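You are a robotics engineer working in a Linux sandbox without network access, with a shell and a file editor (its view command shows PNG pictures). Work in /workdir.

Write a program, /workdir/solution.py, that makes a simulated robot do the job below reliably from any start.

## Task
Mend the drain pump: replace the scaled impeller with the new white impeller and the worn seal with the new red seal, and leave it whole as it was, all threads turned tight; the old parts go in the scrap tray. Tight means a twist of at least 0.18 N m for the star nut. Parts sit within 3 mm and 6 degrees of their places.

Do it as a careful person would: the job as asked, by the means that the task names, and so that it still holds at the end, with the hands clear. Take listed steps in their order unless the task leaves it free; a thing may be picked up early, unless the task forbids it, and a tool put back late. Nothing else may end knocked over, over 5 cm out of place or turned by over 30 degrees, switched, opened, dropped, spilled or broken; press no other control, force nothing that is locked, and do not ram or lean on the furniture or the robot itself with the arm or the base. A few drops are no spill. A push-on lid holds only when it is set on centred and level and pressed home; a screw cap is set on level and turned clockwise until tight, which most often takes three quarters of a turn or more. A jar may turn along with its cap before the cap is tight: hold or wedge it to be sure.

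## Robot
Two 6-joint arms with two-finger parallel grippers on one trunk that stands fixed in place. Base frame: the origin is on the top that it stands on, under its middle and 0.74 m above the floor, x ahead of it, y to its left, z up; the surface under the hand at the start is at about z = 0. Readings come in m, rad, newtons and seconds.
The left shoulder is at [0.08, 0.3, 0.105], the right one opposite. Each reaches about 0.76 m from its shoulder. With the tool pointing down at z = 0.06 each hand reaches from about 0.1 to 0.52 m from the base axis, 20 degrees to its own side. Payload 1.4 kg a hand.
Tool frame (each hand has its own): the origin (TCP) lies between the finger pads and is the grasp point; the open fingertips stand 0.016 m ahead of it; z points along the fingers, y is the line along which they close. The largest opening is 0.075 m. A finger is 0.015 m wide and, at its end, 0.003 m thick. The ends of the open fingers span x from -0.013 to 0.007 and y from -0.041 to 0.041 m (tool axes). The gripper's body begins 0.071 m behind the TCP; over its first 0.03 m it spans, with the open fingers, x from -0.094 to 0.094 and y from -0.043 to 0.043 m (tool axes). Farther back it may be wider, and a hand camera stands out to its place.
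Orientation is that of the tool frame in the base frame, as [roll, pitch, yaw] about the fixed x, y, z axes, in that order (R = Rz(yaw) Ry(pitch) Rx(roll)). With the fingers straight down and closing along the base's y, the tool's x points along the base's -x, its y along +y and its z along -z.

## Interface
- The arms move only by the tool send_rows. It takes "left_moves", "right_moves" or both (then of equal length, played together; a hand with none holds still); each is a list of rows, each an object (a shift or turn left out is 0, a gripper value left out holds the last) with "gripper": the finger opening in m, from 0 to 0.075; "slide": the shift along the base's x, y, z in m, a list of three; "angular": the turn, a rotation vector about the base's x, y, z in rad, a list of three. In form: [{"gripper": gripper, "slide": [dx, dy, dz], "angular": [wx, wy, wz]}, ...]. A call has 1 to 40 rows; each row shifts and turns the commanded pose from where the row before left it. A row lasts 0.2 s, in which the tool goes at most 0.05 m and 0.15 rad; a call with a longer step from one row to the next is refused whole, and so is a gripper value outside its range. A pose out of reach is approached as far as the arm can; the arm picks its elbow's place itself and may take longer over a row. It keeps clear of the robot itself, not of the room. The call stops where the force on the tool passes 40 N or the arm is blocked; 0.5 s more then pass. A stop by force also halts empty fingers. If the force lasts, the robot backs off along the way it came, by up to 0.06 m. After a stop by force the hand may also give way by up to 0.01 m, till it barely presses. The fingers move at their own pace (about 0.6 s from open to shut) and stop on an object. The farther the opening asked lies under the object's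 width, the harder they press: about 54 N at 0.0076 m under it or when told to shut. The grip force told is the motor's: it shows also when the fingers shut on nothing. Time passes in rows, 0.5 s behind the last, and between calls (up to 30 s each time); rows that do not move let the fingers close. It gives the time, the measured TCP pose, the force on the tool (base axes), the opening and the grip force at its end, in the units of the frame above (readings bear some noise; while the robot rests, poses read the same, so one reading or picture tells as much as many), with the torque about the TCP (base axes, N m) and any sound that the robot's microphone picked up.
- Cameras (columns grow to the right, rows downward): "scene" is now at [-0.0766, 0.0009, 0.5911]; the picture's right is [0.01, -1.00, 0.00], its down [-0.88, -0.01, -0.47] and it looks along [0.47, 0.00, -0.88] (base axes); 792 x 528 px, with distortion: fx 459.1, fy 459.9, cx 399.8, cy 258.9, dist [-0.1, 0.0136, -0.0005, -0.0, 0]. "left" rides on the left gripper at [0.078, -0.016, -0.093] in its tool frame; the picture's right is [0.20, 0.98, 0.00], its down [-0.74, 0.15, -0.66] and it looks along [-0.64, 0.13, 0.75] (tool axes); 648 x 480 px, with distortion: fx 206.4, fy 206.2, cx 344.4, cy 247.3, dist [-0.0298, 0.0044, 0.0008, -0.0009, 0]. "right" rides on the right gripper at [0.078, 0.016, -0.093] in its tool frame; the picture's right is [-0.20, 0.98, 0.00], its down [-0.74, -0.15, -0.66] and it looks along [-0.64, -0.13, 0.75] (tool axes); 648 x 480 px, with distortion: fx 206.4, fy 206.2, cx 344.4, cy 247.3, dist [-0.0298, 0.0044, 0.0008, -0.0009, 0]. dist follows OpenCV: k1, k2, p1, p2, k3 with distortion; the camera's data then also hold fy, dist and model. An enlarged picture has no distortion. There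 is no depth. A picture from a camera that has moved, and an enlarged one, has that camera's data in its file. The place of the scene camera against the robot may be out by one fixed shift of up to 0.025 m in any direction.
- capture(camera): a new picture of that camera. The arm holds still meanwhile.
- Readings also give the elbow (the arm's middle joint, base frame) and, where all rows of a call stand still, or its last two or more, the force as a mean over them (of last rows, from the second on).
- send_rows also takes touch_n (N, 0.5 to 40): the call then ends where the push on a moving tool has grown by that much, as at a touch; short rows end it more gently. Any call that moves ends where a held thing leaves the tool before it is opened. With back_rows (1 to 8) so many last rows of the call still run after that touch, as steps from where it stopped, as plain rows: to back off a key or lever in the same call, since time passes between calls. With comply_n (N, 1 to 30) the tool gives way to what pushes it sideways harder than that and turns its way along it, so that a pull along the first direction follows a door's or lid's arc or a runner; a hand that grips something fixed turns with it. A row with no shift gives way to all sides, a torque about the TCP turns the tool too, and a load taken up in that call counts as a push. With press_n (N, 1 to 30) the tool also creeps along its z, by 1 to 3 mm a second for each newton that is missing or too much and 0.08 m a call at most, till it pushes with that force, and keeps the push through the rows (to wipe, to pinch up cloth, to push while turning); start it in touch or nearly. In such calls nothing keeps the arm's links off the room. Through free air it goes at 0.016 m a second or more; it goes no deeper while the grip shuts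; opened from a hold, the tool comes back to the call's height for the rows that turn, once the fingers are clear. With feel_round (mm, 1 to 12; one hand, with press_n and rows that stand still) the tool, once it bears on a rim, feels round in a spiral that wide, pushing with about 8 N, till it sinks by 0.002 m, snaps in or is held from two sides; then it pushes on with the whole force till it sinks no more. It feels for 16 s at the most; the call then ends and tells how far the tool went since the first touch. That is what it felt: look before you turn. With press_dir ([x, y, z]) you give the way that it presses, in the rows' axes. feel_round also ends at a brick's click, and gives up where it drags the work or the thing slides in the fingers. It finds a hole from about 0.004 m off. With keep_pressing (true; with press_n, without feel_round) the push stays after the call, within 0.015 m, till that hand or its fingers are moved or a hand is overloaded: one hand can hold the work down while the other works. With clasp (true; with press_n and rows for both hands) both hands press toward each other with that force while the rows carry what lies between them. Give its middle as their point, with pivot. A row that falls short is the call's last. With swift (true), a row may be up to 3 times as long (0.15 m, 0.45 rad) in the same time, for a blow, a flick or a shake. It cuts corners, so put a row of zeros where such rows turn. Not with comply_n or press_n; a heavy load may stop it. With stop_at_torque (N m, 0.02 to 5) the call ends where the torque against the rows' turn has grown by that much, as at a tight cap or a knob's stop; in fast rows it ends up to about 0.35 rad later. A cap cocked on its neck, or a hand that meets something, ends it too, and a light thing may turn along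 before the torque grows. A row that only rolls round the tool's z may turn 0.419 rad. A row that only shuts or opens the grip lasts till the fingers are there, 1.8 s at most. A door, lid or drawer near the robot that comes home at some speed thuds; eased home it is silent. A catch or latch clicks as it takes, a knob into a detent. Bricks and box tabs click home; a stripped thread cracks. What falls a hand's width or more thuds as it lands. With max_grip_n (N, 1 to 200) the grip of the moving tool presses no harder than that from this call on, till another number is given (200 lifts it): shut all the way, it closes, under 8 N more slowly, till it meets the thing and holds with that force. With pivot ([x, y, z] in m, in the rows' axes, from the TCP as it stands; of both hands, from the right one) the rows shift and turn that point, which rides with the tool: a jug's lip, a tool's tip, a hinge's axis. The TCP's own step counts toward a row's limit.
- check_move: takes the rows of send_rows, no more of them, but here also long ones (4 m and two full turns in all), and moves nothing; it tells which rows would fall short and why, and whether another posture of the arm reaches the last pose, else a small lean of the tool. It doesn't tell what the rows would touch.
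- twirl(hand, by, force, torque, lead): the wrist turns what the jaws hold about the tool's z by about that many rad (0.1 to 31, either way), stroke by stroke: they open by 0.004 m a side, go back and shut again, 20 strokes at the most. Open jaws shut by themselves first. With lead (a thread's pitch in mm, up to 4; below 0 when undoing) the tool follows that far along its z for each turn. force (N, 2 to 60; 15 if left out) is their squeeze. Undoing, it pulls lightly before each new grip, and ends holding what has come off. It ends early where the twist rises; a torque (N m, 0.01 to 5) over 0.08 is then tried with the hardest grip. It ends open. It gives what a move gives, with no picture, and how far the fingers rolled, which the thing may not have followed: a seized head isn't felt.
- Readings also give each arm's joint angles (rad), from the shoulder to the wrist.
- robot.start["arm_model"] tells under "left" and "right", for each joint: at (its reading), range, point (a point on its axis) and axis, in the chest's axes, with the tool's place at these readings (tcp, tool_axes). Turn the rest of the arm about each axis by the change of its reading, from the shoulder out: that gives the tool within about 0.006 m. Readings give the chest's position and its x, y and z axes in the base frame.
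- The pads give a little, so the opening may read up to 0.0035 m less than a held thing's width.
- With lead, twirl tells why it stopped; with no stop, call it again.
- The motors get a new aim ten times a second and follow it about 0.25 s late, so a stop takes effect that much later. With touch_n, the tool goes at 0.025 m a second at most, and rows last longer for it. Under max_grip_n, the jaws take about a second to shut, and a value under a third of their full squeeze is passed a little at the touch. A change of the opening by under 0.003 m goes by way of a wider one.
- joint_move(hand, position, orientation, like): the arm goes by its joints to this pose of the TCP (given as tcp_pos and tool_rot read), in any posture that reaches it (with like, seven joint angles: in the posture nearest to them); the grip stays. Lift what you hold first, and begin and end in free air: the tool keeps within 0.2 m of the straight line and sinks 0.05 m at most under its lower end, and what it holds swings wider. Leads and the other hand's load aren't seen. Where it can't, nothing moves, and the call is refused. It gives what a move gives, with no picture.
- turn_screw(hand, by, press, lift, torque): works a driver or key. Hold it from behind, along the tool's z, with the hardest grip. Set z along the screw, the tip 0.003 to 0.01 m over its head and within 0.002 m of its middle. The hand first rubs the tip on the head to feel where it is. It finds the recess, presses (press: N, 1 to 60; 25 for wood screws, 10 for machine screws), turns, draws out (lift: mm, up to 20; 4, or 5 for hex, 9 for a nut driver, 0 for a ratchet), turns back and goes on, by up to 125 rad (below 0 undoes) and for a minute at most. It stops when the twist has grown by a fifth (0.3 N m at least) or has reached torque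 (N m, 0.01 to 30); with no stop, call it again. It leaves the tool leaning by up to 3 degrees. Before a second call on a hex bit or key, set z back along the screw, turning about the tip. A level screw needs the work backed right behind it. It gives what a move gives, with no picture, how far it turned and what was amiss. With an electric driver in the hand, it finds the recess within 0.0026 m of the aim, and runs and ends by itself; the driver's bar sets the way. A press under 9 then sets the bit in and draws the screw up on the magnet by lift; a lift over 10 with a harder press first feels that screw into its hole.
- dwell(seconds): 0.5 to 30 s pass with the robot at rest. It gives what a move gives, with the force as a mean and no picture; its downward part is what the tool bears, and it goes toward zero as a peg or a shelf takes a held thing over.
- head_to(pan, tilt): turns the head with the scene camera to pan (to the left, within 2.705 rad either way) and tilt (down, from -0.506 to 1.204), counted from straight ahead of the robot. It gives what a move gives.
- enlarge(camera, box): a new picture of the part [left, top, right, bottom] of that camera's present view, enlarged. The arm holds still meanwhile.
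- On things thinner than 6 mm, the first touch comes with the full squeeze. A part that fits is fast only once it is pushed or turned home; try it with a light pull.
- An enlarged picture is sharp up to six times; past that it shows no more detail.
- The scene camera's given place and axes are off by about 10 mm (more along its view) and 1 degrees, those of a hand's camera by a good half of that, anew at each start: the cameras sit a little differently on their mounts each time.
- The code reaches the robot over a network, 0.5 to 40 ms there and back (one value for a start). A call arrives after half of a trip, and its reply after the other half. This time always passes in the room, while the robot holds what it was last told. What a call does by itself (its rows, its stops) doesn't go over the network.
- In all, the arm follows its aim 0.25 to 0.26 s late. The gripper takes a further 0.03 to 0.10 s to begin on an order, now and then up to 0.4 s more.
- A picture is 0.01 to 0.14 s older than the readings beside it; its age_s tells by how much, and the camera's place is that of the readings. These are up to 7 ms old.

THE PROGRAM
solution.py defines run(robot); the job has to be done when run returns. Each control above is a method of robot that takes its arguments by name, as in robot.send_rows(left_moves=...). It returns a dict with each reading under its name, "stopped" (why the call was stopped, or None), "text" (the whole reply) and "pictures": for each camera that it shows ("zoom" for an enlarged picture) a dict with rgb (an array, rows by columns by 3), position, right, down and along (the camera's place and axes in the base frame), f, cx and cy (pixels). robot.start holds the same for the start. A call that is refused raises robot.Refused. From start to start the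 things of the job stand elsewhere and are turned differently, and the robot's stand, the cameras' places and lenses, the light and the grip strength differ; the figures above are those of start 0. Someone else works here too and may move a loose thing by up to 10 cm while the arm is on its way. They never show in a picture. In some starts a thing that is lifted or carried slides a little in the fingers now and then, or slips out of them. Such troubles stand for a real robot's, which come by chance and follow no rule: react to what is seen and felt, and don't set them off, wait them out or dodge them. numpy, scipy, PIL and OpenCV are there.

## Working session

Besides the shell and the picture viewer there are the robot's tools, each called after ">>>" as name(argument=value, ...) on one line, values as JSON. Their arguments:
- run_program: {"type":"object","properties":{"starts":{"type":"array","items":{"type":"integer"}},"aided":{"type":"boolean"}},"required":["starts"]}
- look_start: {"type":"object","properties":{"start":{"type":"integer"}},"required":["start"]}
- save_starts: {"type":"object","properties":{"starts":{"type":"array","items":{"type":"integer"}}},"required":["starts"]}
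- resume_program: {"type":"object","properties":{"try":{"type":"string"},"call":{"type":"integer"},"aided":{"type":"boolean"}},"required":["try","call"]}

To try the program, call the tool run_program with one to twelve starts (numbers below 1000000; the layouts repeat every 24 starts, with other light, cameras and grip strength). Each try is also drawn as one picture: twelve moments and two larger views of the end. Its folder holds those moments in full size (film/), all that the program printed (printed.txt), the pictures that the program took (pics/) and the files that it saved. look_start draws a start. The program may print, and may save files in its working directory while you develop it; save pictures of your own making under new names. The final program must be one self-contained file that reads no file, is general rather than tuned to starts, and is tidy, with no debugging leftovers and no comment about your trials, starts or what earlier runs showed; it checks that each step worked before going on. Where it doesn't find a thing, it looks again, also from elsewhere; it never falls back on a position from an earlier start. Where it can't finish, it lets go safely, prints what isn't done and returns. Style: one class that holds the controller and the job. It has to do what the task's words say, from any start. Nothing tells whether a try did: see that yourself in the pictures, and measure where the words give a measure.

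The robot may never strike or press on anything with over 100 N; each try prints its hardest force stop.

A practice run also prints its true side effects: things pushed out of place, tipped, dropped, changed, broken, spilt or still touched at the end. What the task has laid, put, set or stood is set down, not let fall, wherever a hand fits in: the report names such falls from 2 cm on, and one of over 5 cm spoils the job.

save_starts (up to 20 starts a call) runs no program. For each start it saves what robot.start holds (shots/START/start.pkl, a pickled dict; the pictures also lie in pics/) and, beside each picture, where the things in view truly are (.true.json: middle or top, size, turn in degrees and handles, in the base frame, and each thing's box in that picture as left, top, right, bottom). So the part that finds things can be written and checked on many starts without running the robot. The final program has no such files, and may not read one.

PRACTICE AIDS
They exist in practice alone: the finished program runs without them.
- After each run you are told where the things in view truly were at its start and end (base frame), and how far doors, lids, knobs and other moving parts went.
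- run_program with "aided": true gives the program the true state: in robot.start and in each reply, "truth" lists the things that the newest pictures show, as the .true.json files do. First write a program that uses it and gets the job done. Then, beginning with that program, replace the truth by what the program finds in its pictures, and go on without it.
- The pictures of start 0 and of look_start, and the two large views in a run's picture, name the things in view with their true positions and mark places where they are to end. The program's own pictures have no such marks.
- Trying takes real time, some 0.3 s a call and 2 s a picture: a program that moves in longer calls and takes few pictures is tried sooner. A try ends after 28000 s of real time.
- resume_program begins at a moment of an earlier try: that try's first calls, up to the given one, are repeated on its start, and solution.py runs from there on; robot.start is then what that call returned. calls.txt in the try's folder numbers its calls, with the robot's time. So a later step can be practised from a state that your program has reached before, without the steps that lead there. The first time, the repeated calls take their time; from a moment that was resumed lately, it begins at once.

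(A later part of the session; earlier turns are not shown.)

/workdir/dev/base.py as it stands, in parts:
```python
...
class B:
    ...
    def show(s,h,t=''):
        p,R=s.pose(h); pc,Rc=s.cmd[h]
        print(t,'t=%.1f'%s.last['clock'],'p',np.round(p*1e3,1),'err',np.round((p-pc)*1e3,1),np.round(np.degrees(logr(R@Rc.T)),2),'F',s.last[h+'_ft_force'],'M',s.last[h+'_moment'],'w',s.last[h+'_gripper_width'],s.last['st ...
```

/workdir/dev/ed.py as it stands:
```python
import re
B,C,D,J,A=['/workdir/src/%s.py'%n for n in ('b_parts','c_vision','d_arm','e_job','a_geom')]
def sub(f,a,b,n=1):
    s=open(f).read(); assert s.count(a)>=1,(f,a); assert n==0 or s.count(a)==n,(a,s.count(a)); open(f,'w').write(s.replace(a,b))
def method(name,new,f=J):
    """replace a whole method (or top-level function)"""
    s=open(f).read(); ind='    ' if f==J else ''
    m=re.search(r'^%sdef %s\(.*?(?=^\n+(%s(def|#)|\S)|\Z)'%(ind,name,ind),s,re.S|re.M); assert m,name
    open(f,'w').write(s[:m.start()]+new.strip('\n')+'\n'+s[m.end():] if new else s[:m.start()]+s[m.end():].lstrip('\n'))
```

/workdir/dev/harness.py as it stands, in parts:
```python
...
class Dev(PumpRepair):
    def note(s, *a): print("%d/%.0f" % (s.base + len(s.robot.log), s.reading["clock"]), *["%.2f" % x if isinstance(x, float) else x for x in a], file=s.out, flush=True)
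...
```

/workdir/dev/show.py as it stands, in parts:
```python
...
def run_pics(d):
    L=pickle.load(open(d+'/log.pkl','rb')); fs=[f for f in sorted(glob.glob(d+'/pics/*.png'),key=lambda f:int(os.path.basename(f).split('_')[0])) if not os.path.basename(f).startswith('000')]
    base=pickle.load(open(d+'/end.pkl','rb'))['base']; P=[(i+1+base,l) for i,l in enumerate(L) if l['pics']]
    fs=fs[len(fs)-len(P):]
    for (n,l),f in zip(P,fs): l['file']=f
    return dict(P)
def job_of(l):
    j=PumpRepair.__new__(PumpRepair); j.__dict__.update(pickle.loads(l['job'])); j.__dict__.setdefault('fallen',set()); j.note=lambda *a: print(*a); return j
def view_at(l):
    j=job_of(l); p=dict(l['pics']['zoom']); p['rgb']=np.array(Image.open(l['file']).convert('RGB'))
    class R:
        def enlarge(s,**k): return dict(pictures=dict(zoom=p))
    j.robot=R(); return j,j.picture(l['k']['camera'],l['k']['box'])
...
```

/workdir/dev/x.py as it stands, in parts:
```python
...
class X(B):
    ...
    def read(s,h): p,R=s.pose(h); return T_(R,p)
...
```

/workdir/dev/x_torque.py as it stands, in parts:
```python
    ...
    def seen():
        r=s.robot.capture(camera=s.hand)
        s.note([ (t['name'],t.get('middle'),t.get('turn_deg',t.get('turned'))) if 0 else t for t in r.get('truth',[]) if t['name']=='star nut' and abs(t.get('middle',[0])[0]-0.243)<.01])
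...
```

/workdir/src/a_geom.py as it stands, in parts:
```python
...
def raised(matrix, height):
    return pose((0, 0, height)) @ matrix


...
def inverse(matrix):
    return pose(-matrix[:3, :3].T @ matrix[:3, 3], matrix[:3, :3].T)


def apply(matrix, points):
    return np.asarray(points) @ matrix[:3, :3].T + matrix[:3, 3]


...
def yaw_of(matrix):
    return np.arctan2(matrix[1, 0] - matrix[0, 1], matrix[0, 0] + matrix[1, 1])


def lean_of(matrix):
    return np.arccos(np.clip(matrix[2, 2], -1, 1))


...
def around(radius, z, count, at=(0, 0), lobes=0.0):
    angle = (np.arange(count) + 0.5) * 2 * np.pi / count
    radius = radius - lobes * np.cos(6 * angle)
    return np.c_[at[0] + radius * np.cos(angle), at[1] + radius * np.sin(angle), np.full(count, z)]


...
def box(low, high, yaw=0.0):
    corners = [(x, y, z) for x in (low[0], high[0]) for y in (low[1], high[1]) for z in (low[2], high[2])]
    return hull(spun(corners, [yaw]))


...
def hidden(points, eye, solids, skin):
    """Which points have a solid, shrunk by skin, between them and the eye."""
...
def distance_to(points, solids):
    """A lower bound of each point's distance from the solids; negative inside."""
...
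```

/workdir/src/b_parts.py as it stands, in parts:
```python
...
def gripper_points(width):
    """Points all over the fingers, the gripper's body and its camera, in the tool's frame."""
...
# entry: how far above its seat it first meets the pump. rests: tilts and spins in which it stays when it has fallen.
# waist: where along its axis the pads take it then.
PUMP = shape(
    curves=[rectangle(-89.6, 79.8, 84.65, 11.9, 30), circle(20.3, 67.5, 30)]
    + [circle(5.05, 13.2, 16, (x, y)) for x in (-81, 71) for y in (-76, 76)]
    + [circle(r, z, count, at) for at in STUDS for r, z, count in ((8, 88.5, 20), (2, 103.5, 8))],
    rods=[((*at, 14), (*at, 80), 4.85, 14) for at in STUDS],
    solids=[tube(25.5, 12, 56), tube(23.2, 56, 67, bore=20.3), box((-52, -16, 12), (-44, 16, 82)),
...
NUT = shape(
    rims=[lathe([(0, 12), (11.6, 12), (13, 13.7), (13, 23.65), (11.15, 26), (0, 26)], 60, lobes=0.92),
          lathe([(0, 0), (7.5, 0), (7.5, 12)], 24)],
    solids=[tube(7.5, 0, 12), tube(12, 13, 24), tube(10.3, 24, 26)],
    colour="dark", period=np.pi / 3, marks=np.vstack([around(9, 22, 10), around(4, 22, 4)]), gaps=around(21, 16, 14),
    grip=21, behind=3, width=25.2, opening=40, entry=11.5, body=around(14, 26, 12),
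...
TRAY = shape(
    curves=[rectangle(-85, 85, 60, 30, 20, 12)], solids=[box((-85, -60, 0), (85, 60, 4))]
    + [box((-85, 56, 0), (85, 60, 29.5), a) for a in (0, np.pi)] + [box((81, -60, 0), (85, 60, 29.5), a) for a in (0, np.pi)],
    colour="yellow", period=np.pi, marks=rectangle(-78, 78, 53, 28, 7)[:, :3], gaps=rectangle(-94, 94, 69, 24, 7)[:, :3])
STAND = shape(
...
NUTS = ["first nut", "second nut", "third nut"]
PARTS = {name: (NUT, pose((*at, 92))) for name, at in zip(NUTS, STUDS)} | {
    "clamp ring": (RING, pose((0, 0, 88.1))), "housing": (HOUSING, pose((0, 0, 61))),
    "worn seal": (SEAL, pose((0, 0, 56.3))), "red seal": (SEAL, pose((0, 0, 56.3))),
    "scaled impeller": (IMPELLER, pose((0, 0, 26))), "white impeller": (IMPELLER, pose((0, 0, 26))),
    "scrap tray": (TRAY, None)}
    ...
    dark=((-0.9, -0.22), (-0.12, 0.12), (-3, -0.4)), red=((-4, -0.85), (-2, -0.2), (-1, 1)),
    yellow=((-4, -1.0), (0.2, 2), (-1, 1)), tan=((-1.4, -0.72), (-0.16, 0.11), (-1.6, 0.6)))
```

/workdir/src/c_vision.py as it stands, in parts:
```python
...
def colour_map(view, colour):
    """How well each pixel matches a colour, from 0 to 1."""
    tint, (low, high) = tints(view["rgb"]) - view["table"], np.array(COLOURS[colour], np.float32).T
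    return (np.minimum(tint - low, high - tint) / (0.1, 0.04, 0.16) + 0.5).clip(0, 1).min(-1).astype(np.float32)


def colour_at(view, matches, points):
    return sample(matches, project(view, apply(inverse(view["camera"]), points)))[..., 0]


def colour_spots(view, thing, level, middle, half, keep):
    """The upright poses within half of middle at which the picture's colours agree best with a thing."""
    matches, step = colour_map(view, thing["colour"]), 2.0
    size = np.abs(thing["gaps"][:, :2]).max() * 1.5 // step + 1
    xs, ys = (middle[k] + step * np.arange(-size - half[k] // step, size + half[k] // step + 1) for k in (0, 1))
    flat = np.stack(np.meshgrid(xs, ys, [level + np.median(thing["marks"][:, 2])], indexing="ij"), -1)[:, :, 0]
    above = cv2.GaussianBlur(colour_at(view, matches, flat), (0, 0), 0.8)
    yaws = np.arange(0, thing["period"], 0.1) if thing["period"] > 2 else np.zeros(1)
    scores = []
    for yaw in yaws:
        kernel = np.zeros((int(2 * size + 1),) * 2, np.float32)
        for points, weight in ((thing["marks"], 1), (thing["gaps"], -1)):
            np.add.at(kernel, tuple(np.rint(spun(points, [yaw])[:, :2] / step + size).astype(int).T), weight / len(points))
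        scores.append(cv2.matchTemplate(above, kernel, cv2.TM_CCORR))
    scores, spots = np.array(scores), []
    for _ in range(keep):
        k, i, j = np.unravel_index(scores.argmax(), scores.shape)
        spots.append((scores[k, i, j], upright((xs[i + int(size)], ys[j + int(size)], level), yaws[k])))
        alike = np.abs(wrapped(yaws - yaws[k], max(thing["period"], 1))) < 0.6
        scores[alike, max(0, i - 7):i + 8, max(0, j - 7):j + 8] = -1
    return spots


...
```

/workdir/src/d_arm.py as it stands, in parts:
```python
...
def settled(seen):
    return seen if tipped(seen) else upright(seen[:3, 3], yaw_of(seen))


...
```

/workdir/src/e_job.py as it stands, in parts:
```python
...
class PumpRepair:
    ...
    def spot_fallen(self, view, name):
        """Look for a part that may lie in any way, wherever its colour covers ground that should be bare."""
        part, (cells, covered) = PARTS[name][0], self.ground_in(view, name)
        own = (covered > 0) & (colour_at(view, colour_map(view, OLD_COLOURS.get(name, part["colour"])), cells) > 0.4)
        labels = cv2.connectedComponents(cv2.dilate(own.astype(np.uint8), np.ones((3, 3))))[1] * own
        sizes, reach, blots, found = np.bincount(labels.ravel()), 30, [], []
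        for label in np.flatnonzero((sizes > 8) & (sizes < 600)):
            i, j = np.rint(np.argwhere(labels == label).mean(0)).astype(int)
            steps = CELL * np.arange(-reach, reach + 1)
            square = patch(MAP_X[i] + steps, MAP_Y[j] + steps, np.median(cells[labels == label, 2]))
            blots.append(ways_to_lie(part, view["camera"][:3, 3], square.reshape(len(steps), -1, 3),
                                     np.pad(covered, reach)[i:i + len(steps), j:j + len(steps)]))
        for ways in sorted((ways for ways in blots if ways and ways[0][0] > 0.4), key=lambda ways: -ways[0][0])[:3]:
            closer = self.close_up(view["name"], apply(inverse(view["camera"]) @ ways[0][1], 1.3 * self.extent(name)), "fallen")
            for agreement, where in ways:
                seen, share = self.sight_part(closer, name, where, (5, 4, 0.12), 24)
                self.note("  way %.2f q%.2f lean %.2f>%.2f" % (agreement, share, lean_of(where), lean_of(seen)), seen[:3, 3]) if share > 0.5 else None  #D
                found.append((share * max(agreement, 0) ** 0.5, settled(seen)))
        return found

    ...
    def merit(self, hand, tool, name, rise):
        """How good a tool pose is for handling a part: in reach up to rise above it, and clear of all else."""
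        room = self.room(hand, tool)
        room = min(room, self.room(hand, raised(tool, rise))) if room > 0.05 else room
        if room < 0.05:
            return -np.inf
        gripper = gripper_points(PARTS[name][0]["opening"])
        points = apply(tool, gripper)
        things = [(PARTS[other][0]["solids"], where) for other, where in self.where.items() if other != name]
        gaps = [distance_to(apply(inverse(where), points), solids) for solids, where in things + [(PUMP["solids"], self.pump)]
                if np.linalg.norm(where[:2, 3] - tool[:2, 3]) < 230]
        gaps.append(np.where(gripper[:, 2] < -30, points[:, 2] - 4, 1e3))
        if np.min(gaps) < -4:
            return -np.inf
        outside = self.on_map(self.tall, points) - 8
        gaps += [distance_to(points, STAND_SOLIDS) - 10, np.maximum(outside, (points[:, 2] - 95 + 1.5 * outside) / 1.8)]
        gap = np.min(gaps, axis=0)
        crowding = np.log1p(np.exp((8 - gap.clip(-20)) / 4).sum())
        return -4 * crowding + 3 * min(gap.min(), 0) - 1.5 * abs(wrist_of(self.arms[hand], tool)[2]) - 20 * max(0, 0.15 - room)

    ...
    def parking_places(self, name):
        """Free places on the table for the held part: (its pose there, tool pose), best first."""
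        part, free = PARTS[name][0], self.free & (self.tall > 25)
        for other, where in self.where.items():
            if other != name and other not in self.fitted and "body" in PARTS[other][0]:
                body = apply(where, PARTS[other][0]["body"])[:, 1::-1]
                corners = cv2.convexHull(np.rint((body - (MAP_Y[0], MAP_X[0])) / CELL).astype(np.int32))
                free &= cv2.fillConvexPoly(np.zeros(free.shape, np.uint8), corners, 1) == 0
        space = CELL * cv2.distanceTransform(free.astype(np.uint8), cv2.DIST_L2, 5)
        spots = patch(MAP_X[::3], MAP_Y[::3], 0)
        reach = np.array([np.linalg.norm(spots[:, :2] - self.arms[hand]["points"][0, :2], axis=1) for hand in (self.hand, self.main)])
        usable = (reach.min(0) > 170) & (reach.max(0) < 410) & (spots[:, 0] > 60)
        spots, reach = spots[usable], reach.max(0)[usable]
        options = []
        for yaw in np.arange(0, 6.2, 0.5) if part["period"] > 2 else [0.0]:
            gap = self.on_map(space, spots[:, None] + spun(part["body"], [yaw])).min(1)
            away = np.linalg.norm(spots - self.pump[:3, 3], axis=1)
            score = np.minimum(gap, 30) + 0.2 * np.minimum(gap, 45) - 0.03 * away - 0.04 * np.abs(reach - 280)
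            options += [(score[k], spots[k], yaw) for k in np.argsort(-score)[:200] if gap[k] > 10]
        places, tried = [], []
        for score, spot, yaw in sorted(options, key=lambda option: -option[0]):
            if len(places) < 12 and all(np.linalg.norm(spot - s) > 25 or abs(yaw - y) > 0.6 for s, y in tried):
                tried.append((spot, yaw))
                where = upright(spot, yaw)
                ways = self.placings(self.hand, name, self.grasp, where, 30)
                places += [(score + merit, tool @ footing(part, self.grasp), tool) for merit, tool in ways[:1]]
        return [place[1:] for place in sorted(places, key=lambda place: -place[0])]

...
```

```bash
cd /workdir && ls runs | tail -20; ls runs/019_start40 | head -30; cat dev/harness.py; cat dev/show.py; cat dev/tr.py; cat dev/drop.py; cat build.py
```

```text
016_start11
016_start12
016_start13
016_start14
016_start15
016_start4
016_start8
016_start9
017_start24
017_start25
017_start31
017_start40
017_start41
017_start42
017_start43
017_start44
017_start45
017_start46
018_start43
019_start40
calls.txt
cp_1081.pkl
cp_300.pkl
cp_474.pkl
cp_548.pkl
cp_611.pkl
cp_679.pkl
cp_809.pkl
cp_919.pkl
end.pkl
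film
film.png
log.pkl
out.txt
pics
printed.txt
solution.py

import pickle, traceback, time
np.set_printoptions(suppress=True, precision=1, linewidth=220, sign=" ")
class Spy:
    def __init__(s, robot): s.__dict__.update(r=robot, start=robot.start, Refused=robot.Refused, log=[], tag="", job=None)
    def __getattr__(s, name):
        def call(**k):
            r = getattr(s.r, name)(**k); j = s.job
            s.log.append(dict(name=name, tag=s.tag, k=k, r={a: b for a, b in r.items() if a not in ("pictures", "truth")},
                pics={c: {a: b for a, b in p.items() if a != "rgb"} for c, p in r.get("pictures", {}).items()},
                job=pickle.dumps(state(j, False)) if r.get("pictures") else None, truth=r.get("truth")))
            return r
        return call
def state(j, full=True):
    d = {k: v for k, v in j.__dict__.items() if k not in ("robot", "out") and (full or k not in ("free", "tall"))}
    d["reading"] = {k: v for k, v in d["reading"].items() if k not in ("pictures", "truth", "arm_model")}
    return d
class Dev(PumpRepair):
    def note(s, *a): print("%d/%.0f" % (s.base + len(s.robot.log), s.reading["clock"]), *["%.2f" % x if isinstance(x, float) else x for x in a], file=s.out, flush=True)
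    def true(s, name):
        t = next((l["truth"] for l in s.robot.log[::-1] if l["truth"]), None)
        if not t or name is None: return ""
        key = {"housing": "pump housing"}.get(name, "star nut" if "nut" in name else name); p = s.where[name][:2, 3]
        c = sorted((x for x in t if x["name"] == key), key=lambda x: np.linalg.norm(np.array(x["centre"][:2]) * 1e3 - p))
        return "TRUE %s yaw %s tilt %s" % ([round(v * 1e3) for v in c[0]["centre"]], c[0]["yaw"], c[0]["tilt"]) if c else ""
    def bug(s, e):
        if type(e) is not LookupError: s.note(traceback.format_exc())
    def skip(s, label):
        if label in s.past: return True
        s.note("=====", label); s.calls = s.base + len(s.robot.log)
        pickle.dump(state(s), open("cp_%d.pkl" % s.calls, "wb")); s.past.append(label)
        if label == STOP: raise KeyboardInterrupt
def run(robot):
    spy = Spy(robot); t0 = time.time()
    if RESUME:
        j = Dev.__new__(Dev); j.__dict__.update(pickle.load(open(RESUME, "rb"))); j.robot = spy; j.base = j.calls; j.reading.update(robot.start)
        j.__dict__.setdefault("fallen", {j.dropped} - {None})
    else:
        j = Dev(spy); j.past = []; j.base = 0
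    spy.job = j; j.out = open("out.txt", "w")
    try: j.work()
    except KeyboardInterrupt: pass
    except Exception: j.note(traceback.format_exc()); print(traceback.format_exc()[-400:])
    finally:
        j.note("END real %.0f" % (time.time() - t0)); pickle.dump(spy.log, open("log.pkl", "wb")); pickle.dump(state(j), open("end.pkl", "wb"))
# usage: show.py run n1 n2 ... [cols=3] [w=520] [raw=1] ; n = call numbers (log length incl. base); overlays believed state
import sys
exec(open('/workdir/dev/u2.py').read())
exec(compile(open('/workdir/src/e_job.py').read(),'e_job','exec'))
opt=dict(a.split('=') for a in sys.argv[2:] if '=' in a); d='/workdir/runs/'+sys.argv[1]
def run_pics(d):
    L=pickle.load(open(d+'/log.pkl','rb')); fs=[f for f in sorted(glob.glob(d+'/pics/*.png'),key=lambda f:int(os.path.basename(f).split('_')[0])) if not os.path.basename(f).startswith('000')]
    base=pickle.load(open(d+'/end.pkl','rb'))['base']; P=[(i+1+base,l) for i,l in enumerate(L) if l['pics']]
    fs=fs[len(fs)-len(P):]
    for (n,l),f in zip(P,fs): l['file']=f
    return dict(P)
def job_of(l):
    j=PumpRepair.__new__(PumpRepair); j.__dict__.update(pickle.loads(l['job'])); j.__dict__.setdefault('fallen',set()); j.note=lambda *a: print(*a); return j
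def view_at(l):
    j=job_of(l); p=dict(l['pics']['zoom']); p['rgb']=np.array(Image.open(l['file']).convert('RGB'))
    class R:
        def enlarge(s,**k): return dict(pictures=dict(zoom=p))
    j.robot=R(); return j,j.picture(l['k']['camera'],l['k']['box'])
if __name__=='__main__':
    P=run_pics(d); ims=[]; w=int(opt.get('w',520))
    for n in [int(a) for a in sys.argv[2:] if '=' not in a]:
        n=max(k for k in P if k<=n); l=P[n]; j,v=view_at(l); items=[]
        if 'raw' not in opt and j.pump is not None:
            if l['tag'] in('pump','align','seated','fitted','nut','calib'): j.sight_pump(v)
            into=inverse(v['camera'])
            items=[(PUMP,into@j.pump,j.hiders(v,'pump'))]+[(PARTS[k][0],into@T,j.hiders(v,k)) for k,T in j.where.items() if k!=j.held and 'inner' not in opt and (k not in j.fitted or k==j.fitted[-1])]
            if j.held: j.sight_held(v); items.append((PARTS[j.held][0],j.eye[j.hand]@j.grasp,j.hiders(v,j.held)))
        im=draw(v,items,w/v['rgb'].shape[1]); cv2.putText(im,'%d %s'%(n,l['tag']),(4,16),0,.55,(255,255,0),2); ims.append(im)
    sheet(ims,int(opt.get('cols',3)))
import pickle,sys
run,a,b,name=sys.argv[1],int(sys.argv[2]),int(sys.argv[3]),sys.argv[4]
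d='/workdir/runs/'+run; L=pickle.load(open(d+'/log.pkl','rb')); base=pickle.load(open(d+'/end.pkl','rb'))['base']; last=None
for i in range(a-1-base,min(b-base,len(L))):
    l=L[i]; h='left' if 'left_moves' in l['k'] else 'right'; r=l['r']
    T=[([round(v*1e3) for v in t['centre']],t['yaw'],t['tilt']) for t in l['truth'] or [] if t['name']==name]
    s=''
    if l['name']=='send_rows': s='%d rows t%.1f %s w%.1f F%s %s %s'%(len(l['k'][h+'_moves']),r['clock'],[round(v*1e3) for v in r[h+'_tcp_pos']],r[h+'_gripper_width']*1e3,r[h+'_ft_force'],(r['stopped'] or '')[:50],[x for x in r['text'].split('\n') if 'ound' in x or 'hear' in x] or '')
    if s or T!=last: print(i+1+base,s,T if T!=last else ''); last=T

_travel = Dev.travel
def _drop_travel(s, goal, opening=None):
    if s.held and not tipped(s.where[s.held]) and DROPS.get(s.held):
        frac, lean = DROPS[s.held].pop(0)
        steps = s.route(s.hand, s.aim(), goal)
        k = frac if isinstance(frac, int) else int(frac * len(steps))
        if k: s.play(steps[:k])
        if lean:
            a = s.aim(); w = wrist_of(s.arms[s.hand], a); w[1] -= lean
            s.move(tool_at(s.arms[s.hand], a[:3, 3], w))
        s.note("TEST DROP", s.held, s.tool()[:3, 3])
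        s.play([min(75, s.width() + 14)]); s.play([0])
    return _travel(s, goal, opening)
Dev.travel = _drop_travel
import sys,glob,re
src=''.join(open(f).read() for f in sorted(glob.glob('/workdir/src/[a-e]_*.py')))
a=dict(x.split('=',1) for x in sys.argv[1:] if '=' in x)
if 'final' in sys.argv:
    src=''.join(l for l in src.splitlines(True) if not l.rstrip().endswith('#D'))
else:
    src+='\nRESUME=%r; STOP=%r\n'%(a.get('resume'),a.get('stop'))+open('/workdir/dev/harness.py').read()
    if 'extra' in a: src+=open(a['extra']).read()
compile(src,'s','exec'); open('/workdir/solution.py','w').write(src)
```

```bash
cd /workdir && grep -n -E "^ ?(70[0-9]|71[0-9]|72[0-9])" runs/019_start40/printed.txt | cut -c1-260 | head -60; sed -n 700,730p runs/019_start40/calls.txt | cut -c1-200
```

```text
700 1011.7 s check_move
701 1016.8 s send_rows
702 1016.8 s enlarge
703 1017.2 s enlarge
704 1019.1 s enlarge
705 1021.0 s enlarge
706 1024.6 s send_rows
707 1024.6 s enlarge
708 1026.4 s send_rows
709 1026.4 s enlarge
710 1027.5 s send_rows
711 1029.0 s send_rows
712 1031.4 s send_rows
713 1031.4 s enlarge
714 1032.1 s check_move
715 1040.7 s send_rows
716 1041.4 s send_rows
717 1041.4 s enlarge
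718 1041.5 s enlarge
719 1043.9 s send_rows
720 1044.6 s send_rows
721 1045.3 s send_rows
722 1046.0 s send_rows
723 1046.6 s check_move
724 1051.2 s send_rows
725 1051.2 s enlarge
726 1051.3 s enlarge
727 1053.7 s send_rows
728 1054.4 s send_rows
729 1055.1 s send_rows
730 1055.8 s send_rows
```

```bash
cd /workdir && grep -E "^(69[0-9]|7[0-4][0-9])/" runs/019_start40/out.txt | cut -c1-240; python3 - <<'E'
import pickle,numpy as np
L=pickle.load(open('/workdir/runs/019_start40/log.pkl','rb')); base=300
for n in range(714,724):
    l=L[n-1-base]; r=l['r']
    for h in ('left','right'):
        if h+'_moves' in l['k'] and l['name']=='send_rows':
            print(n,h,np.round(np.array(r[h+'_tcp_pos'])*1e3),r[h+'_tool_rot'],r[h+'_ft_force'],r[h+'_moment'],r[h+'_elbow'],r[h+'_joint angles'])
l=L[718-1-base]
for t in l['truth']: print(t)
E
```

```text
690/999 held q0.93 moved [ 0.9  0.6  0.4  0.1  0.2 -0.8]
693/1002 TEST DROP first nut [ 282.   194.3   72.4]
695/1005 MISHAP LookupError('a part slipped out of the fingers') 
699/1009   way 0.87 q0.86 lean 1.57>1.55 [ 278.1  203.7   13.9]
699/1009 relocate first nut 0.8057295 [-13.1  15.8 -42.3] TRUE [268, 214, 13] yaw -149.0 tilt 90
700/1009 plan first nut left -44.9 [-0.4 -0.6 -0.7]
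703/1017   way 0.81 q0.76 lean 1.57>1.56 [ 274.9  205.    13.5]
703/1017   way 0.79 q0.67 lean 1.57>1.56 [ 254.9  236.5   13.5]
703/1017   way 0.76 q0.65 lean 1.17>1.40 [ 274.4  204.9   10.3]
705/1017 relocate first nut 0.6830033 [-3.1  1.3 -0.4] TRUE [268, 214, 13] yaw -149.0 tilt 90
707/1025 standing q0.70 [ 0.2 -0.8  1.1 -0.1  0.4  0.4]
709/1026 standing q0.53 [ 0.7 -0.7 -0.9 -2.3 -0.6  0. ]
713/1031 held q0.95 moved [-0.8 -0.5  0.5  0.4  0.3  0.3]
714/1031 park first nut [ 308.  176.    0.] [-0.7 -0.2  1.8]
717/1041 held q0.84 moved [-0.  -0.  -0.2  0.   0.1 -0. ]
718/1041 place taken 0 105
722/1046 MISHAP LookupError('something is in the way of the first nut') 
723/1046 park first nut [ 428.  296.    0.] [-0.8  0.1  1.5]
725/1051 held q0.80 moved [-0.   0.  -0.   0.   0.1 -0.1]
726/1051 place taken 0 109
734/1059 set down first nut [429.  297.3  -1. ] lag 5.3 [-0.1, 0.2, 3.0]
738/1062 standing q1.00 [-1.1  0.  -2.6 -2.4 -0.5 -0. ]
740/1066 plan first nut left -0.9 [ 0.   0.   0.3]
743/1073   way 0.94 q0.61 lean 3.14>3.05 [ 431.4  300.3   32.7]
743/1073   way 0.92 q0.54 lean 1.17>1.18 [ 448.6  308.8    6.9]
743/1073   way 0.91 q0.58 lean 1.17>1.13 [ 446.   314.     4.3]
743/1073   way 0.89 q0.66 lean 0.00>0.01 [432.5 301.2  -4.1]
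743/1073 relocate first nut 0.6239177 [ 3.7  2.9 -1.6] TRUE [432, 299, 13] yaw 73.0 tilt 0
745/1077 standing q0.69 [-0.4  0.4  0.7  1.3 -0.2 -0.3]
747/1079 standing q0.81 [-0.7 -0.2  0.7  0.7 -0.3  0.2]
715 left [309. 183.  98.] [-3.138, -0.777, -1.776] [0.0, 0.0, -0.1] [0.04, 0.0, 0.04] [0.1322, 0.3069, 0.364] [-0.098, 0.201, 0.0, 2.046, 1.176, 0.838, 1.159]
716 left [309. 183.  98.] [-3.138, -0.777, -1.776] [0.3, 0.6, -0.8] [-0.04, 0.0, -0.01] [0.1322, 0.3069, 0.364] [-0.098, 0.201, 0.0, 2.046, 1.176, 0.838, 1.159]
719 left [318. 182.  52.] [-3.112, -0.782, -1.794] [-2.1, 1.8, 10.7] [1.23, -0.08, 0.01] [0.1599, 0.3101, 0.3561] [-0.096, 0.312, 0.0, 2.119, 0.977, 0.826, 1.159]
720 left [318. 182.  51.] [-3.112, -0.782, -1.794] [-0.7, 1.0, 14.0] [1.38, -0.1, -0.02] [0.161, 0.31, 0.3559] [-0.098, 0.312, 0.0, 2.121, 0.976, 0.826, 1.159]
721 left [318. 182.  52.] [-3.11, -0.787, -1.793] [-0.9, 2.8, 15.0] [1.52, -0.11, -0.07] [0.161, 0.31, 0.3559] [-0.099, 0.314, 0.0, 2.121, 0.976, 0.822, 1.157]
722 left [316. 182.  53.] [-3.117, -0.789, -1.787] [1.3, 0.3, 5.7] [0.59, 0.04, -0.26] [0.1599, 0.31, 0.3559] [-0.098, 0.311, 0.0, 2.119, 0.984, 0.82, 1.157]
{'name': 'white impeller', 'centre': [0.185, 0.049, 0.053], 'size': [0.038, 0.038, 0.054], 'yaw': -32.0, 'tilt': 0, 'foot_top_z': [0.026, 0.08]}
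{'name': 'red seal', 'centre': [0.185, 0.05, 0.058], 'size': [0.057, 0.057, 0.005], 'yaw': 147.0, 'tilt': 180, 'foot_top_z': [0.056, 0.061]}
{'name': 'pump housing', 'centre': [0.167, 0.05, 0.091], 'size': [0.057, 0.094, 0.061], 'yaw': -90.0, 'tilt': 0, 'foot_top_z': [0.061, 0.122]}
{'name': 'clamp ring', 'centre': [0.2, 0.051, 0.097], 'size': [0.12, 0.107, 0.018], 'yaw': -90.0, 'tilt': 0, 'foot_top_z': [0.088, 0.106]}
{'name': 'star nut', 'centre': [0.307, 0.175, 0.085], 'size': [0.026, 0.026, 0.026], 'yaw': 63.0, 'tilt': 3, 'foot_top_z': [0.071, 0.099]}
{'name': 'star nut', 'centre': [0.212, 0.189, 0.013], 'size': [0.026, 0.026, 0.026], 'yaw': 12.0, 'tilt': 0, 'foot_top_z': [0.0, 0.026]}
{'name': 'star nut', 'centre': [0.129, -0.106, 0.013], 'size': [0.026, 0.026, 0.026], 'yaw': -87.0, 'tilt': 0, 'foot_top_z': [0.0, 0.026]}
{'name': 'scrap', 'top': [0.278, 0.346, 0.004], 'size': [0.164, 0.114], 'yaw': -72.0}
{'name': 'scrap tray', 'centre': [0.278, 0.346, 0.015], 'size': [0.17, 0.12, 0.03], 'yaw': -72.0, 'tilt': 0, 'foot_top_z': [0.0, 0.03]}
{'name': 'second bench meter range knob', 'centre': [0.363, -0.471, 0.05], 'handles': [[0.364, -0.471, 0.05]], 'moves': 'turns', 'axis': [1.0, 0.0, 0.0], 'pivot': [0.374, -0.471, 0.05], 'now': 0.0, 'shut_open': [0.0, 180.0]}
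{'name': 'pump leaflet', 'centre': [0.502, -0.004, 0.133], 'size': [0.42, 0.193, 0.265], 'yaw': -85.0, 'tilt': 0, 'foot_top_z': [0.0, 0.265]}
{'name': 'bench meter', 'centre': [0.49, -0.41, 0.045], 'size': [0.22, 0.259, 0.09], 'yaw': -90.0, 'tilt': 0, 'foot_top_z': [0.0, 0.09]}
{'name': 'spares block', 'centre': [0.188, -0.195, 0.011], 'size': [0.14, 0.07, 0.022], 'yaw': -116.0, 'tilt': 0, 'foot_top_z': [0.0, 0.022]}
{'name': 'notebook', 'centre': [0.505, -0.694, 0.007], 'size': [0.155, 0.21, 0.013], 'yaw': -95.0, 'tilt': 0, 'foot_top_z': [0.0, 0.013]}
```

View /workdir/runs/019_start40/film.png

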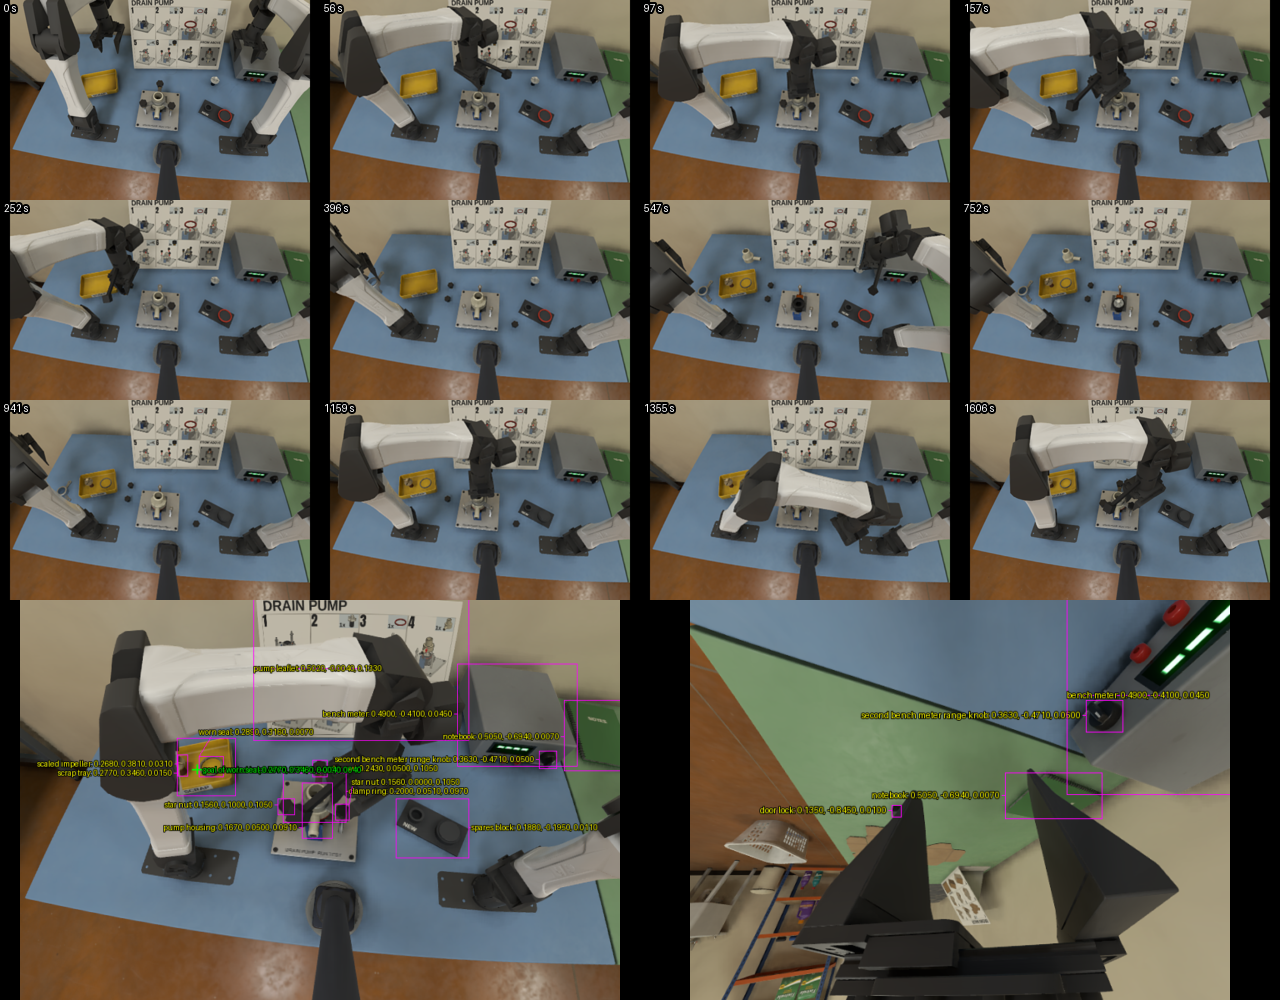

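```bash
cd /workdir && cat dev/u2.py | head -40; cat > /tmp/t1.py <<'E'
import sys
__name__='x'; sys.argv=['x','019_start40']; exec(open('/workdir/dev/show.py').read())
P=run_pics(d); j=job_of(P[718]); e=pickle.load(open(d+'/cp_679.pkl','rb')); j.free,j.tall=e['free'],e['tall']
print(j.where['scrap tray'][:3,3], yaw_of(j.where['scrap tray']))
tool=raised(j.tool(),-70); print(tool[:3,3])
for dz in (0,10,20,30):
    pts=apply(raised(tool,dz),gripper_points(40)); g=distance_to(apply(inverse(j.where['scrap tray']),pts),TRAY['solids']); print(dz,g.min(),(g<1).sum(),gripper_points(40)[g.argmin()])
print(j.merit('left',tool,'first nut',30))
for n in (699,703,743,835,976,983):
    n=max(k for k in P if k<=n); print(n,P[n]['tag'])
E
python3 /tmp/t1.py; python3 dev/show.py 019_start40 699 703 743 835 976 983 raw=1 w=400
```

```text
import json,glob,pickle,os,sys,time
from PIL import Image
for f in sorted(glob.glob('/workdir/src/[a-d]_*.py')): exec(compile(open(f).read(),f,'exec'))
np.set_printoptions(suppress=True,precision=2,linewidth=170)
def loadpic(f):
    p=json.load(open(f[:-4]+'.json')); p['rgb']=np.array(Image.open(f).convert('RGB')); return p
def loadrun(d,*tags):
    d='/workdir/runs/'+d if not d.startswith('/') else d
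    L=pickle.load(open(d+'/log.pkl','rb')); fs=[f for f in sorted(glob.glob(d+'/pics/*.png')) if not os.path.basename(f).startswith('000')]
    out=[]
    for l,f in zip([l for l in L if l['pics']],fs):
        l['file']=f; l['n']=int(os.path.basename(f).split('_')[0])
        if not tags or l['tag'] in tags or l['n'] in tags: out.append(l)
    return out
def mm(T): T=T.copy(); T[:3,3]*=1e3; return T
def toolT(l,h): s=l['state']; return pose(np.array(s[h+'_tcp_pos'])*1e3,Rotation.from_euler('xyz',s[h+'_tool_rot']).as_matrix())
def draw(v,items,sc=1,gam=.75):
    im=cv2.resize((255*(v['rgb']/255)**gam).astype(np.uint8),None,fx=sc,fy=sc,interpolation=cv2.INTER_CUBIC if sc>1 else cv2.INTER_AREA)
    for it in items:
        e=visible_edges(v,it[0],it[1],it[2] if len(it)>2 else ())
        if not len(e): continue
        uv,n=drawn(v,e,it[1]); off,w=nearest_edges(v,uv,n,2)
        for p,o,ww in zip(uv,off,w):
            cv2.circle(im,tuple(np.round(((p+.5)*sc-.5)*16).astype(int)),14,(0,255,0) if ww>0 and abs(o)<1.2 else (255,0,0),-1,cv2.LINE_AA,4)
    return im
def sheet(ims,cols,out='/workdir/v/a.png'):
    h=max(i.shape[0] for i in ims);w=max(i.shape[1] for i in ims)
    W=np.zeros((h*((len(ims)+cols-1)//cols),w*cols,3),np.uint8)
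    for k,i in enumerate(ims): W[k//cols*h:k//cols*h+i.shape[0],k%cols*w:k%cols*w+i.shape[1]]=i
    Image.fromarray(W).save(out)
def bundle(obs,fn,g,names,reaches=(5,4,4,3,3,3,2,2,2),prior=2.0):
    g=dict(g); g0=dict(g); K=len(names)
    for o in obs: o.setdefault('M0',o['M'])
    for reach in reaches:
        A=np.eye(K)/prior**2; b=-np.array([g[n]-g0[n] for n in names])/prior**2; keep=[]; stat={}
        m=fn(g); ms=[fn({**g,n:g[n]+1e-4}) for n in names]
        for o in obs:
            v,M=o['v'],o['M']; eye=inverse(M)[:3,3]; E=edges_from(m,eye); V=visible_edges(v,m,M,o['others'])
            ok=(E[:,None]==V[None]).all(2).any(1) if len(V) else np.zeros(len(E),bool)
            if ok.sum()<8: keep.append(None); continue
[279.84 350.84  -6.98] 1.8923878748917402
[307.49 183.15  25.34]
0 -0.5100299881524535 2 [-80.57 -16.5  -71.  ]
10 1.920123567833521 0 [-94. -33. -71.]
20 8.93423680093732 0 [-94.  -16.5 -71. ]
30 18.892578409757995 0 [-94.   0. -71.]
-21.821919907045086
699 fallen
703 fallen
743 fallen
835 fallen
976 pick
983 fallen
```

View /workdir/v/a.png

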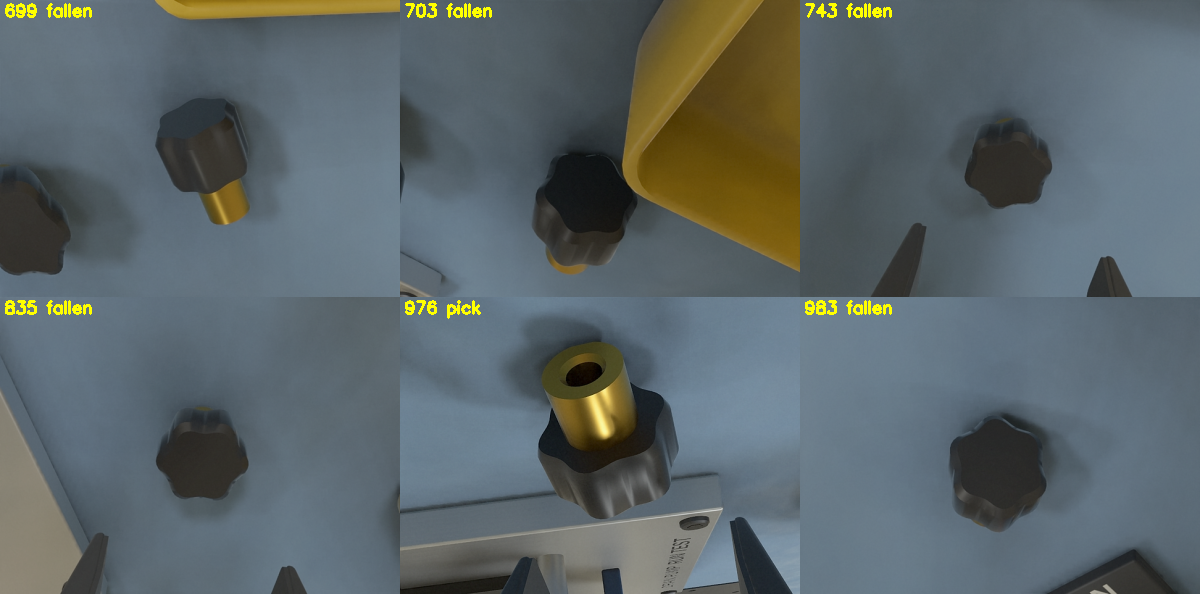

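```bash
cd /workdir && cat > /tmp/e1.py <<'E'
exec(open('/workdir/dev/ed.py').read())
sub(B,'''    colour="yellow", period=np.pi, marks''','''    bulk=[box((-85, -60, 0), (85, 60, 4))] + [box(low, (89, 64, 37), a) for low in ((-89, 52, 0), (77, -64, 0)) for a in (0, np.pi)],
    colour="yellow", period=np.pi, marks''',1)
sub(B,'''# waist: where along its axis the pads take it then.''','''# waist: where along its axis the pads take it then. bulk: what the hand keeps clear of, if more than its solids.''',1)
sub(J,'''        things = [(PARTS[other][0]["solids"], where) for other, where in self.where.items() if other != name]
        gaps = [distance_to(apply(inverse(where), points), solids) for solids, where in things + [(PUMP["solids"], self.pump)]
                if np.linalg.norm(where[:2, 3] - tool[:2, 3]) < 230]
''','''        things = [(PARTS[other][0], where) for other, where in self.where.items() if other != name] + [(PUMP, self.pump)]
        gaps = [distance_to(apply(inverse(where), points), thing.get("bulk", thing["solids"])) for thing, where in things
                if np.linalg.norm(where[:2, 3] - tool[:2, 3]) < 230]
''',1)
sub(C,'''def colour_spots(''','''def collar_agreement(view, where):
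    """How well a picture agrees with where a nut would show its brass collar and where its head."""
    collar = np.vstack([around(radius, z, 12) for radius, z in ((5.5, 0), (7.5, 2), (7.5, 5), (7.5, 8))])
    head = np.vstack([around(radius, z, 12) for radius, z in ((10.5, 12), (12, 15), (12, 22), (8, 26), (4, 26))])
    points, eye = np.vstack([collar, head]), apply(inverse(where), view["camera"][:3, 3])
    brass = colour_at(view, colour_map(view, "yellow"), apply(where, points))
    return np.r_[brass[:len(collar)], 1 - brass[len(collar):]][~hidden(points, eye, NUT["solids"], 0.4)].mean()


def colour_spots(''',1)
sub(J,'''                self.note("  way %.2f q%.2f lean %.2f>%.2f" % (agreement, share, lean_of(where), lean_of(seen)), seen[:3, 3]) if share > 0.5 else None  #D
                found.append((share * max(agreement, 0) ** 0.5, settled(seen)))''','''                collar = collar_agreement(closer, seen) if part is NUT else 1.0
                self.note("  way %.2f q%.2f c%.2f lean %.2f>%.2f" % (agreement, share, collar, lean_of(where), lean_of(seen)), seen[:3, 3]) if share > 0.5 else None  #D
                found.append((share * max(agreement, 0) ** 0.5 * collar, settled(seen)))''',1)
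sub(J,'''            score = np.minimum(gap, 30) + 0.2 * np.minimum(gap, 45) - 0.03 * away - 0.04 * np.abs(reach - 280)
''','''            score = np.minimum(gap, 30) + 0.2 * np.minimum(gap, 45) - 0.03 * away - 0.04 * np.abs(reach - 280)
            score -= 0.4 * np.maximum(170 - np.linalg.norm(spots, axis=1), 0)
''',1)
E
python3 /tmp/e1.py; cat > /tmp/t2.py <<'E'
import sys
__name__='x'; sys.argv=['x','019_start40']; exec(open('/workdir/dev/show.py').read())
P=run_pics(d); e=pickle.load(open(d+'/cp_679.pkl','rb'))
j=job_of(P[718]); j.free,j.tall=e['free'],e['tall']; print(j.merit('left',raised(j.tool(),-70),'first nut',30))
ks=sorted(P)
for a,b in zip(ks,ks[1:]):
    if P[a]['tag']=='spot' and P[b]['tag']=='fallen' and a>679:
        j,v=view_at(P[a]); j.free,j.tall=e['free'],e['tall']; j2,v2=view_at(P[b]); j.close_up=lambda *x: v2
        name=[n for n in NUTS if n in j.fallen and n not in j.fitted][0]
        print('--',a,name,[ (t['tilt']) for t in P[a]['truth'] if t['name']=='star nut'])
        j.note=lambda *x: print(*x[:1])
        f=j.spot_fallen(v,name); f.sort(key=lambda x:-x[0]); print([(round(float(m),2),round(lean_of(w),2)) for m,w in f[:5]])
E
python3 /tmp/t2.py
```

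```text
-inf
-- 698 first nut [90, 0, 0]
  way 0.87 q0.86 c0.90 lean 1.57>1.55
[(0.72, np.float64(1.55)), (0.3, np.float64(0.0)), (0.29, np.float64(1.31)), (0.15, np.float64(1.16)), (0.14, np.float64(1.24))]
-- 702 first nut [90, 0, 0]
  way 0.81 q0.76 c0.87 lean 1.57>1.56
  way 0.79 q0.67 c0.43 lean 1.57>1.56
  way 0.76 q0.65 c0.90 lean 1.17>1.40
[(0.59, np.float64(1.56)), (0.51, np.float64(1.4)), (0.26, np.float64(1.17)), (0.26, np.float64(1.56)), (0.2, np.float64(0.0))]
-- 742 first nut [0, 0, 0]
  way 0.94 q0.61 c0.40 lean 3.14>3.05
  way 0.92 q0.54 c0.81 lean 1.17>1.18
  way 0.91 q0.58 c0.81 lean 1.17>1.13
  way 0.89 q0.66 c0.93 lean 0.00>0.01
[(0.58, np.float64(0.0)), (0.44, np.float64(1.13)), (0.42, np.float64(1.18)), (0.25, np.float64(1.55)), (0.24, np.float64(3.05))]
-- 829 second nut [0, 0, 0]
  way 0.93 q0.63 c0.95 lean 0.00>0.02
  way 0.85 q0.51 c0.74 lean 1.17>1.15
[(0.58, np.float64(0.0)), (0.35, np.float64(1.15)), (0.2, np.float64(1.17)), (0.18, np.float64(3.13)), (0.17, np.float64(1.48))]
-- 834 second nut [0, 0, 0]
  way 0.91 q0.56 c0.40 lean 3.14>3.03
  way 0.89 q0.67 c1.00 lean 0.00>0.06
  way 0.88 q0.59 c0.77 lean 1.17>1.11
[(0.63, np.float64(0.0)), (0.43, np.float64(1.11)), (0.33, np.float64(1.25)), (0.28, np.float64(1.42)), (0.22, np.float64(3.03))]
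-- 940 third nut [0, 0, 90]
  way 0.92 q0.85 c0.85 lean 1.57>1.53
  way 0.90 q0.85 c0.87 lean 1.17>1.51
  way 0.85 q0.51 c0.75 lean 0.00>0.15
[(0.7, np.float64(1.51)), (0.69, np.float64(1.53)), (0.35, np.float64(0.0)), (0.2, np.float64(3.0)), (0.17, np.float64(1.25))]
-- 947 third nut [0, 0, 90]
  way 0.95 q0.72 c0.59 lean 1.57>1.56
[(0.41, np.float64(1.56)), (0.29, np.float64(0.0)), (0.28, np.float64(1.14)), (0.25, np.float64(1.18)), (0.22, np.float64(3.08))]
-- 982 third nut [0, 0, 65]
  way 0.92 q0.62 c0.95 lean 1.17>1.15
  way 0.92 q0.71 c0.95 lean 1.17>1.16
  way 0.86 q0.54 c0.69 lean 1.57>1.64
  way 0.84 q0.52 c0.40 lean 1.57>1.63
[(0.65, np.float64(1.16)), (0.57, np.float64(1.15)), (0.34, np.float64(0.0)), (0.34, np.float64(1.64)), (0.19, np.float64(1.63))]
-- 1011 third nut [0, 0, 0]
  way 0.88 q0.55 c0.41 lean 3.14>3.10
  way 0.85 q0.69 c0.93 lean 0.00>0.02
[(0.59, np.float64(0.0)), (0.24, np.float64(1.54)), (0.21, np.float64(1.48)), (0.21, np.float64(3.1)), (0.17, np.float64(1.31))]
```

```bash
cd /workdir && cat > /tmp/e1.py <<'E'
exec(open('/workdir/dev/ed.py').read())
sub(C,'colour_map(view, "yellow"), apply(where, points))','colour_map(view, "brass"), apply(where, points))',1)
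sub(B,'''tan=((-1.4, -0.72), (-0.16, 0.11), (-1.6, 0.6)))''','''tan=((-1.4, -0.72), (-0.16, 0.11), (-1.6, 0.6)),
    brass=((-4, -0.85), (0.04, 2), (-3, 1.5)))''',1)
E
python3 /tmp/e1.py; python3 /tmp/t2.py | grep -v way | sed 's/np.float64//g'; python3 dev/show.py 019_start40 947 948 949 raw=1 w=400
```

```text
-inf
-- 698 first nut [90, 0, 0]
[(0.73, (1.55)), (0.3, (0.0)), (0.29, (1.31)), (0.14, (1.16)), (0.14, (1.24))]
-- 702 first nut [90, 0, 0]
[(0.61, (1.56)), (0.51, (1.4)), (0.27, (1.17)), (0.26, (1.56)), (0.2, (0.0))]
-- 742 first nut [0, 0, 0]
[(0.58, (0.0)), (0.44, (1.13)), (0.42, (1.18)), (0.25, (1.55)), (0.24, (3.05))]
-- 829 second nut [0, 0, 0]
[(0.58, (0.0)), (0.35, (1.15)), (0.2, (1.17)), (0.18, (3.13)), (0.17, (1.48))]
-- 834 second nut [0, 0, 0]
[(0.63, (0.0)), (0.43, (1.11)), (0.33, (1.25)), (0.28, (1.42)), (0.22, (3.03))]
-- 940 third nut [0, 0, 90]
[(0.74, (1.51)), (0.71, (1.53)), (0.35, (0.0)), (0.2, (3.0)), (0.17, (1.21))]
-- 947 third nut [0, 0, 90]
[(0.56, (1.56)), (0.33, (1.18)), (0.26, (0.0)), (0.24, (3.08)), (0.19, (1.14))]
-- 982 third nut [0, 0, 65]
[(0.65, (1.16)), (0.57, (1.15)), (0.34, (0.0)), (0.34, (1.64)), (0.19, (1.63))]
-- 1011 third nut [0, 0, 0]
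[(0.59, (0.0)), (0.24, (1.54)), (0.21, (1.48)), (0.21, (3.1)), (0.17, (1.31))]
```

View /workdir/v/a.png

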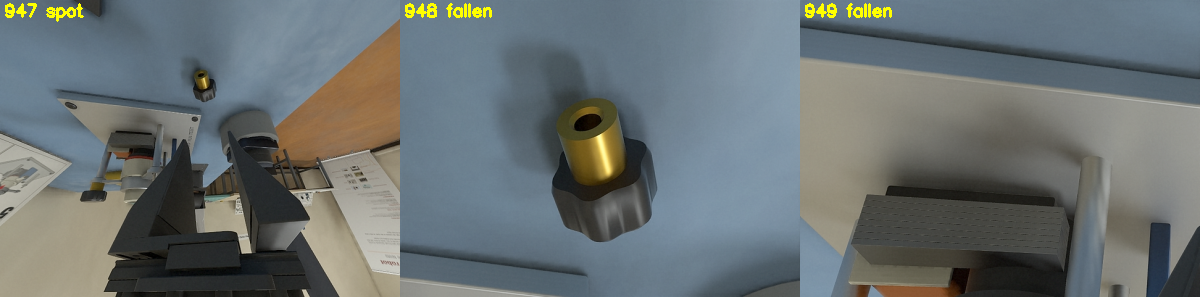

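```bash
cd /workdir && cp -r src src_v6 && python3 build.py && tail -3 solution.py
```

```text
    except Exception: j.note(traceback.format_exc()); print(traceback.format_exc()[-400:])
    finally:
        j.note("END real %.0f" % (time.time() - t0)); pickle.dump(spy.log, open("log.pkl", "wb")); pickle.dump(state(j), open("end.pkl", "wb"))
```

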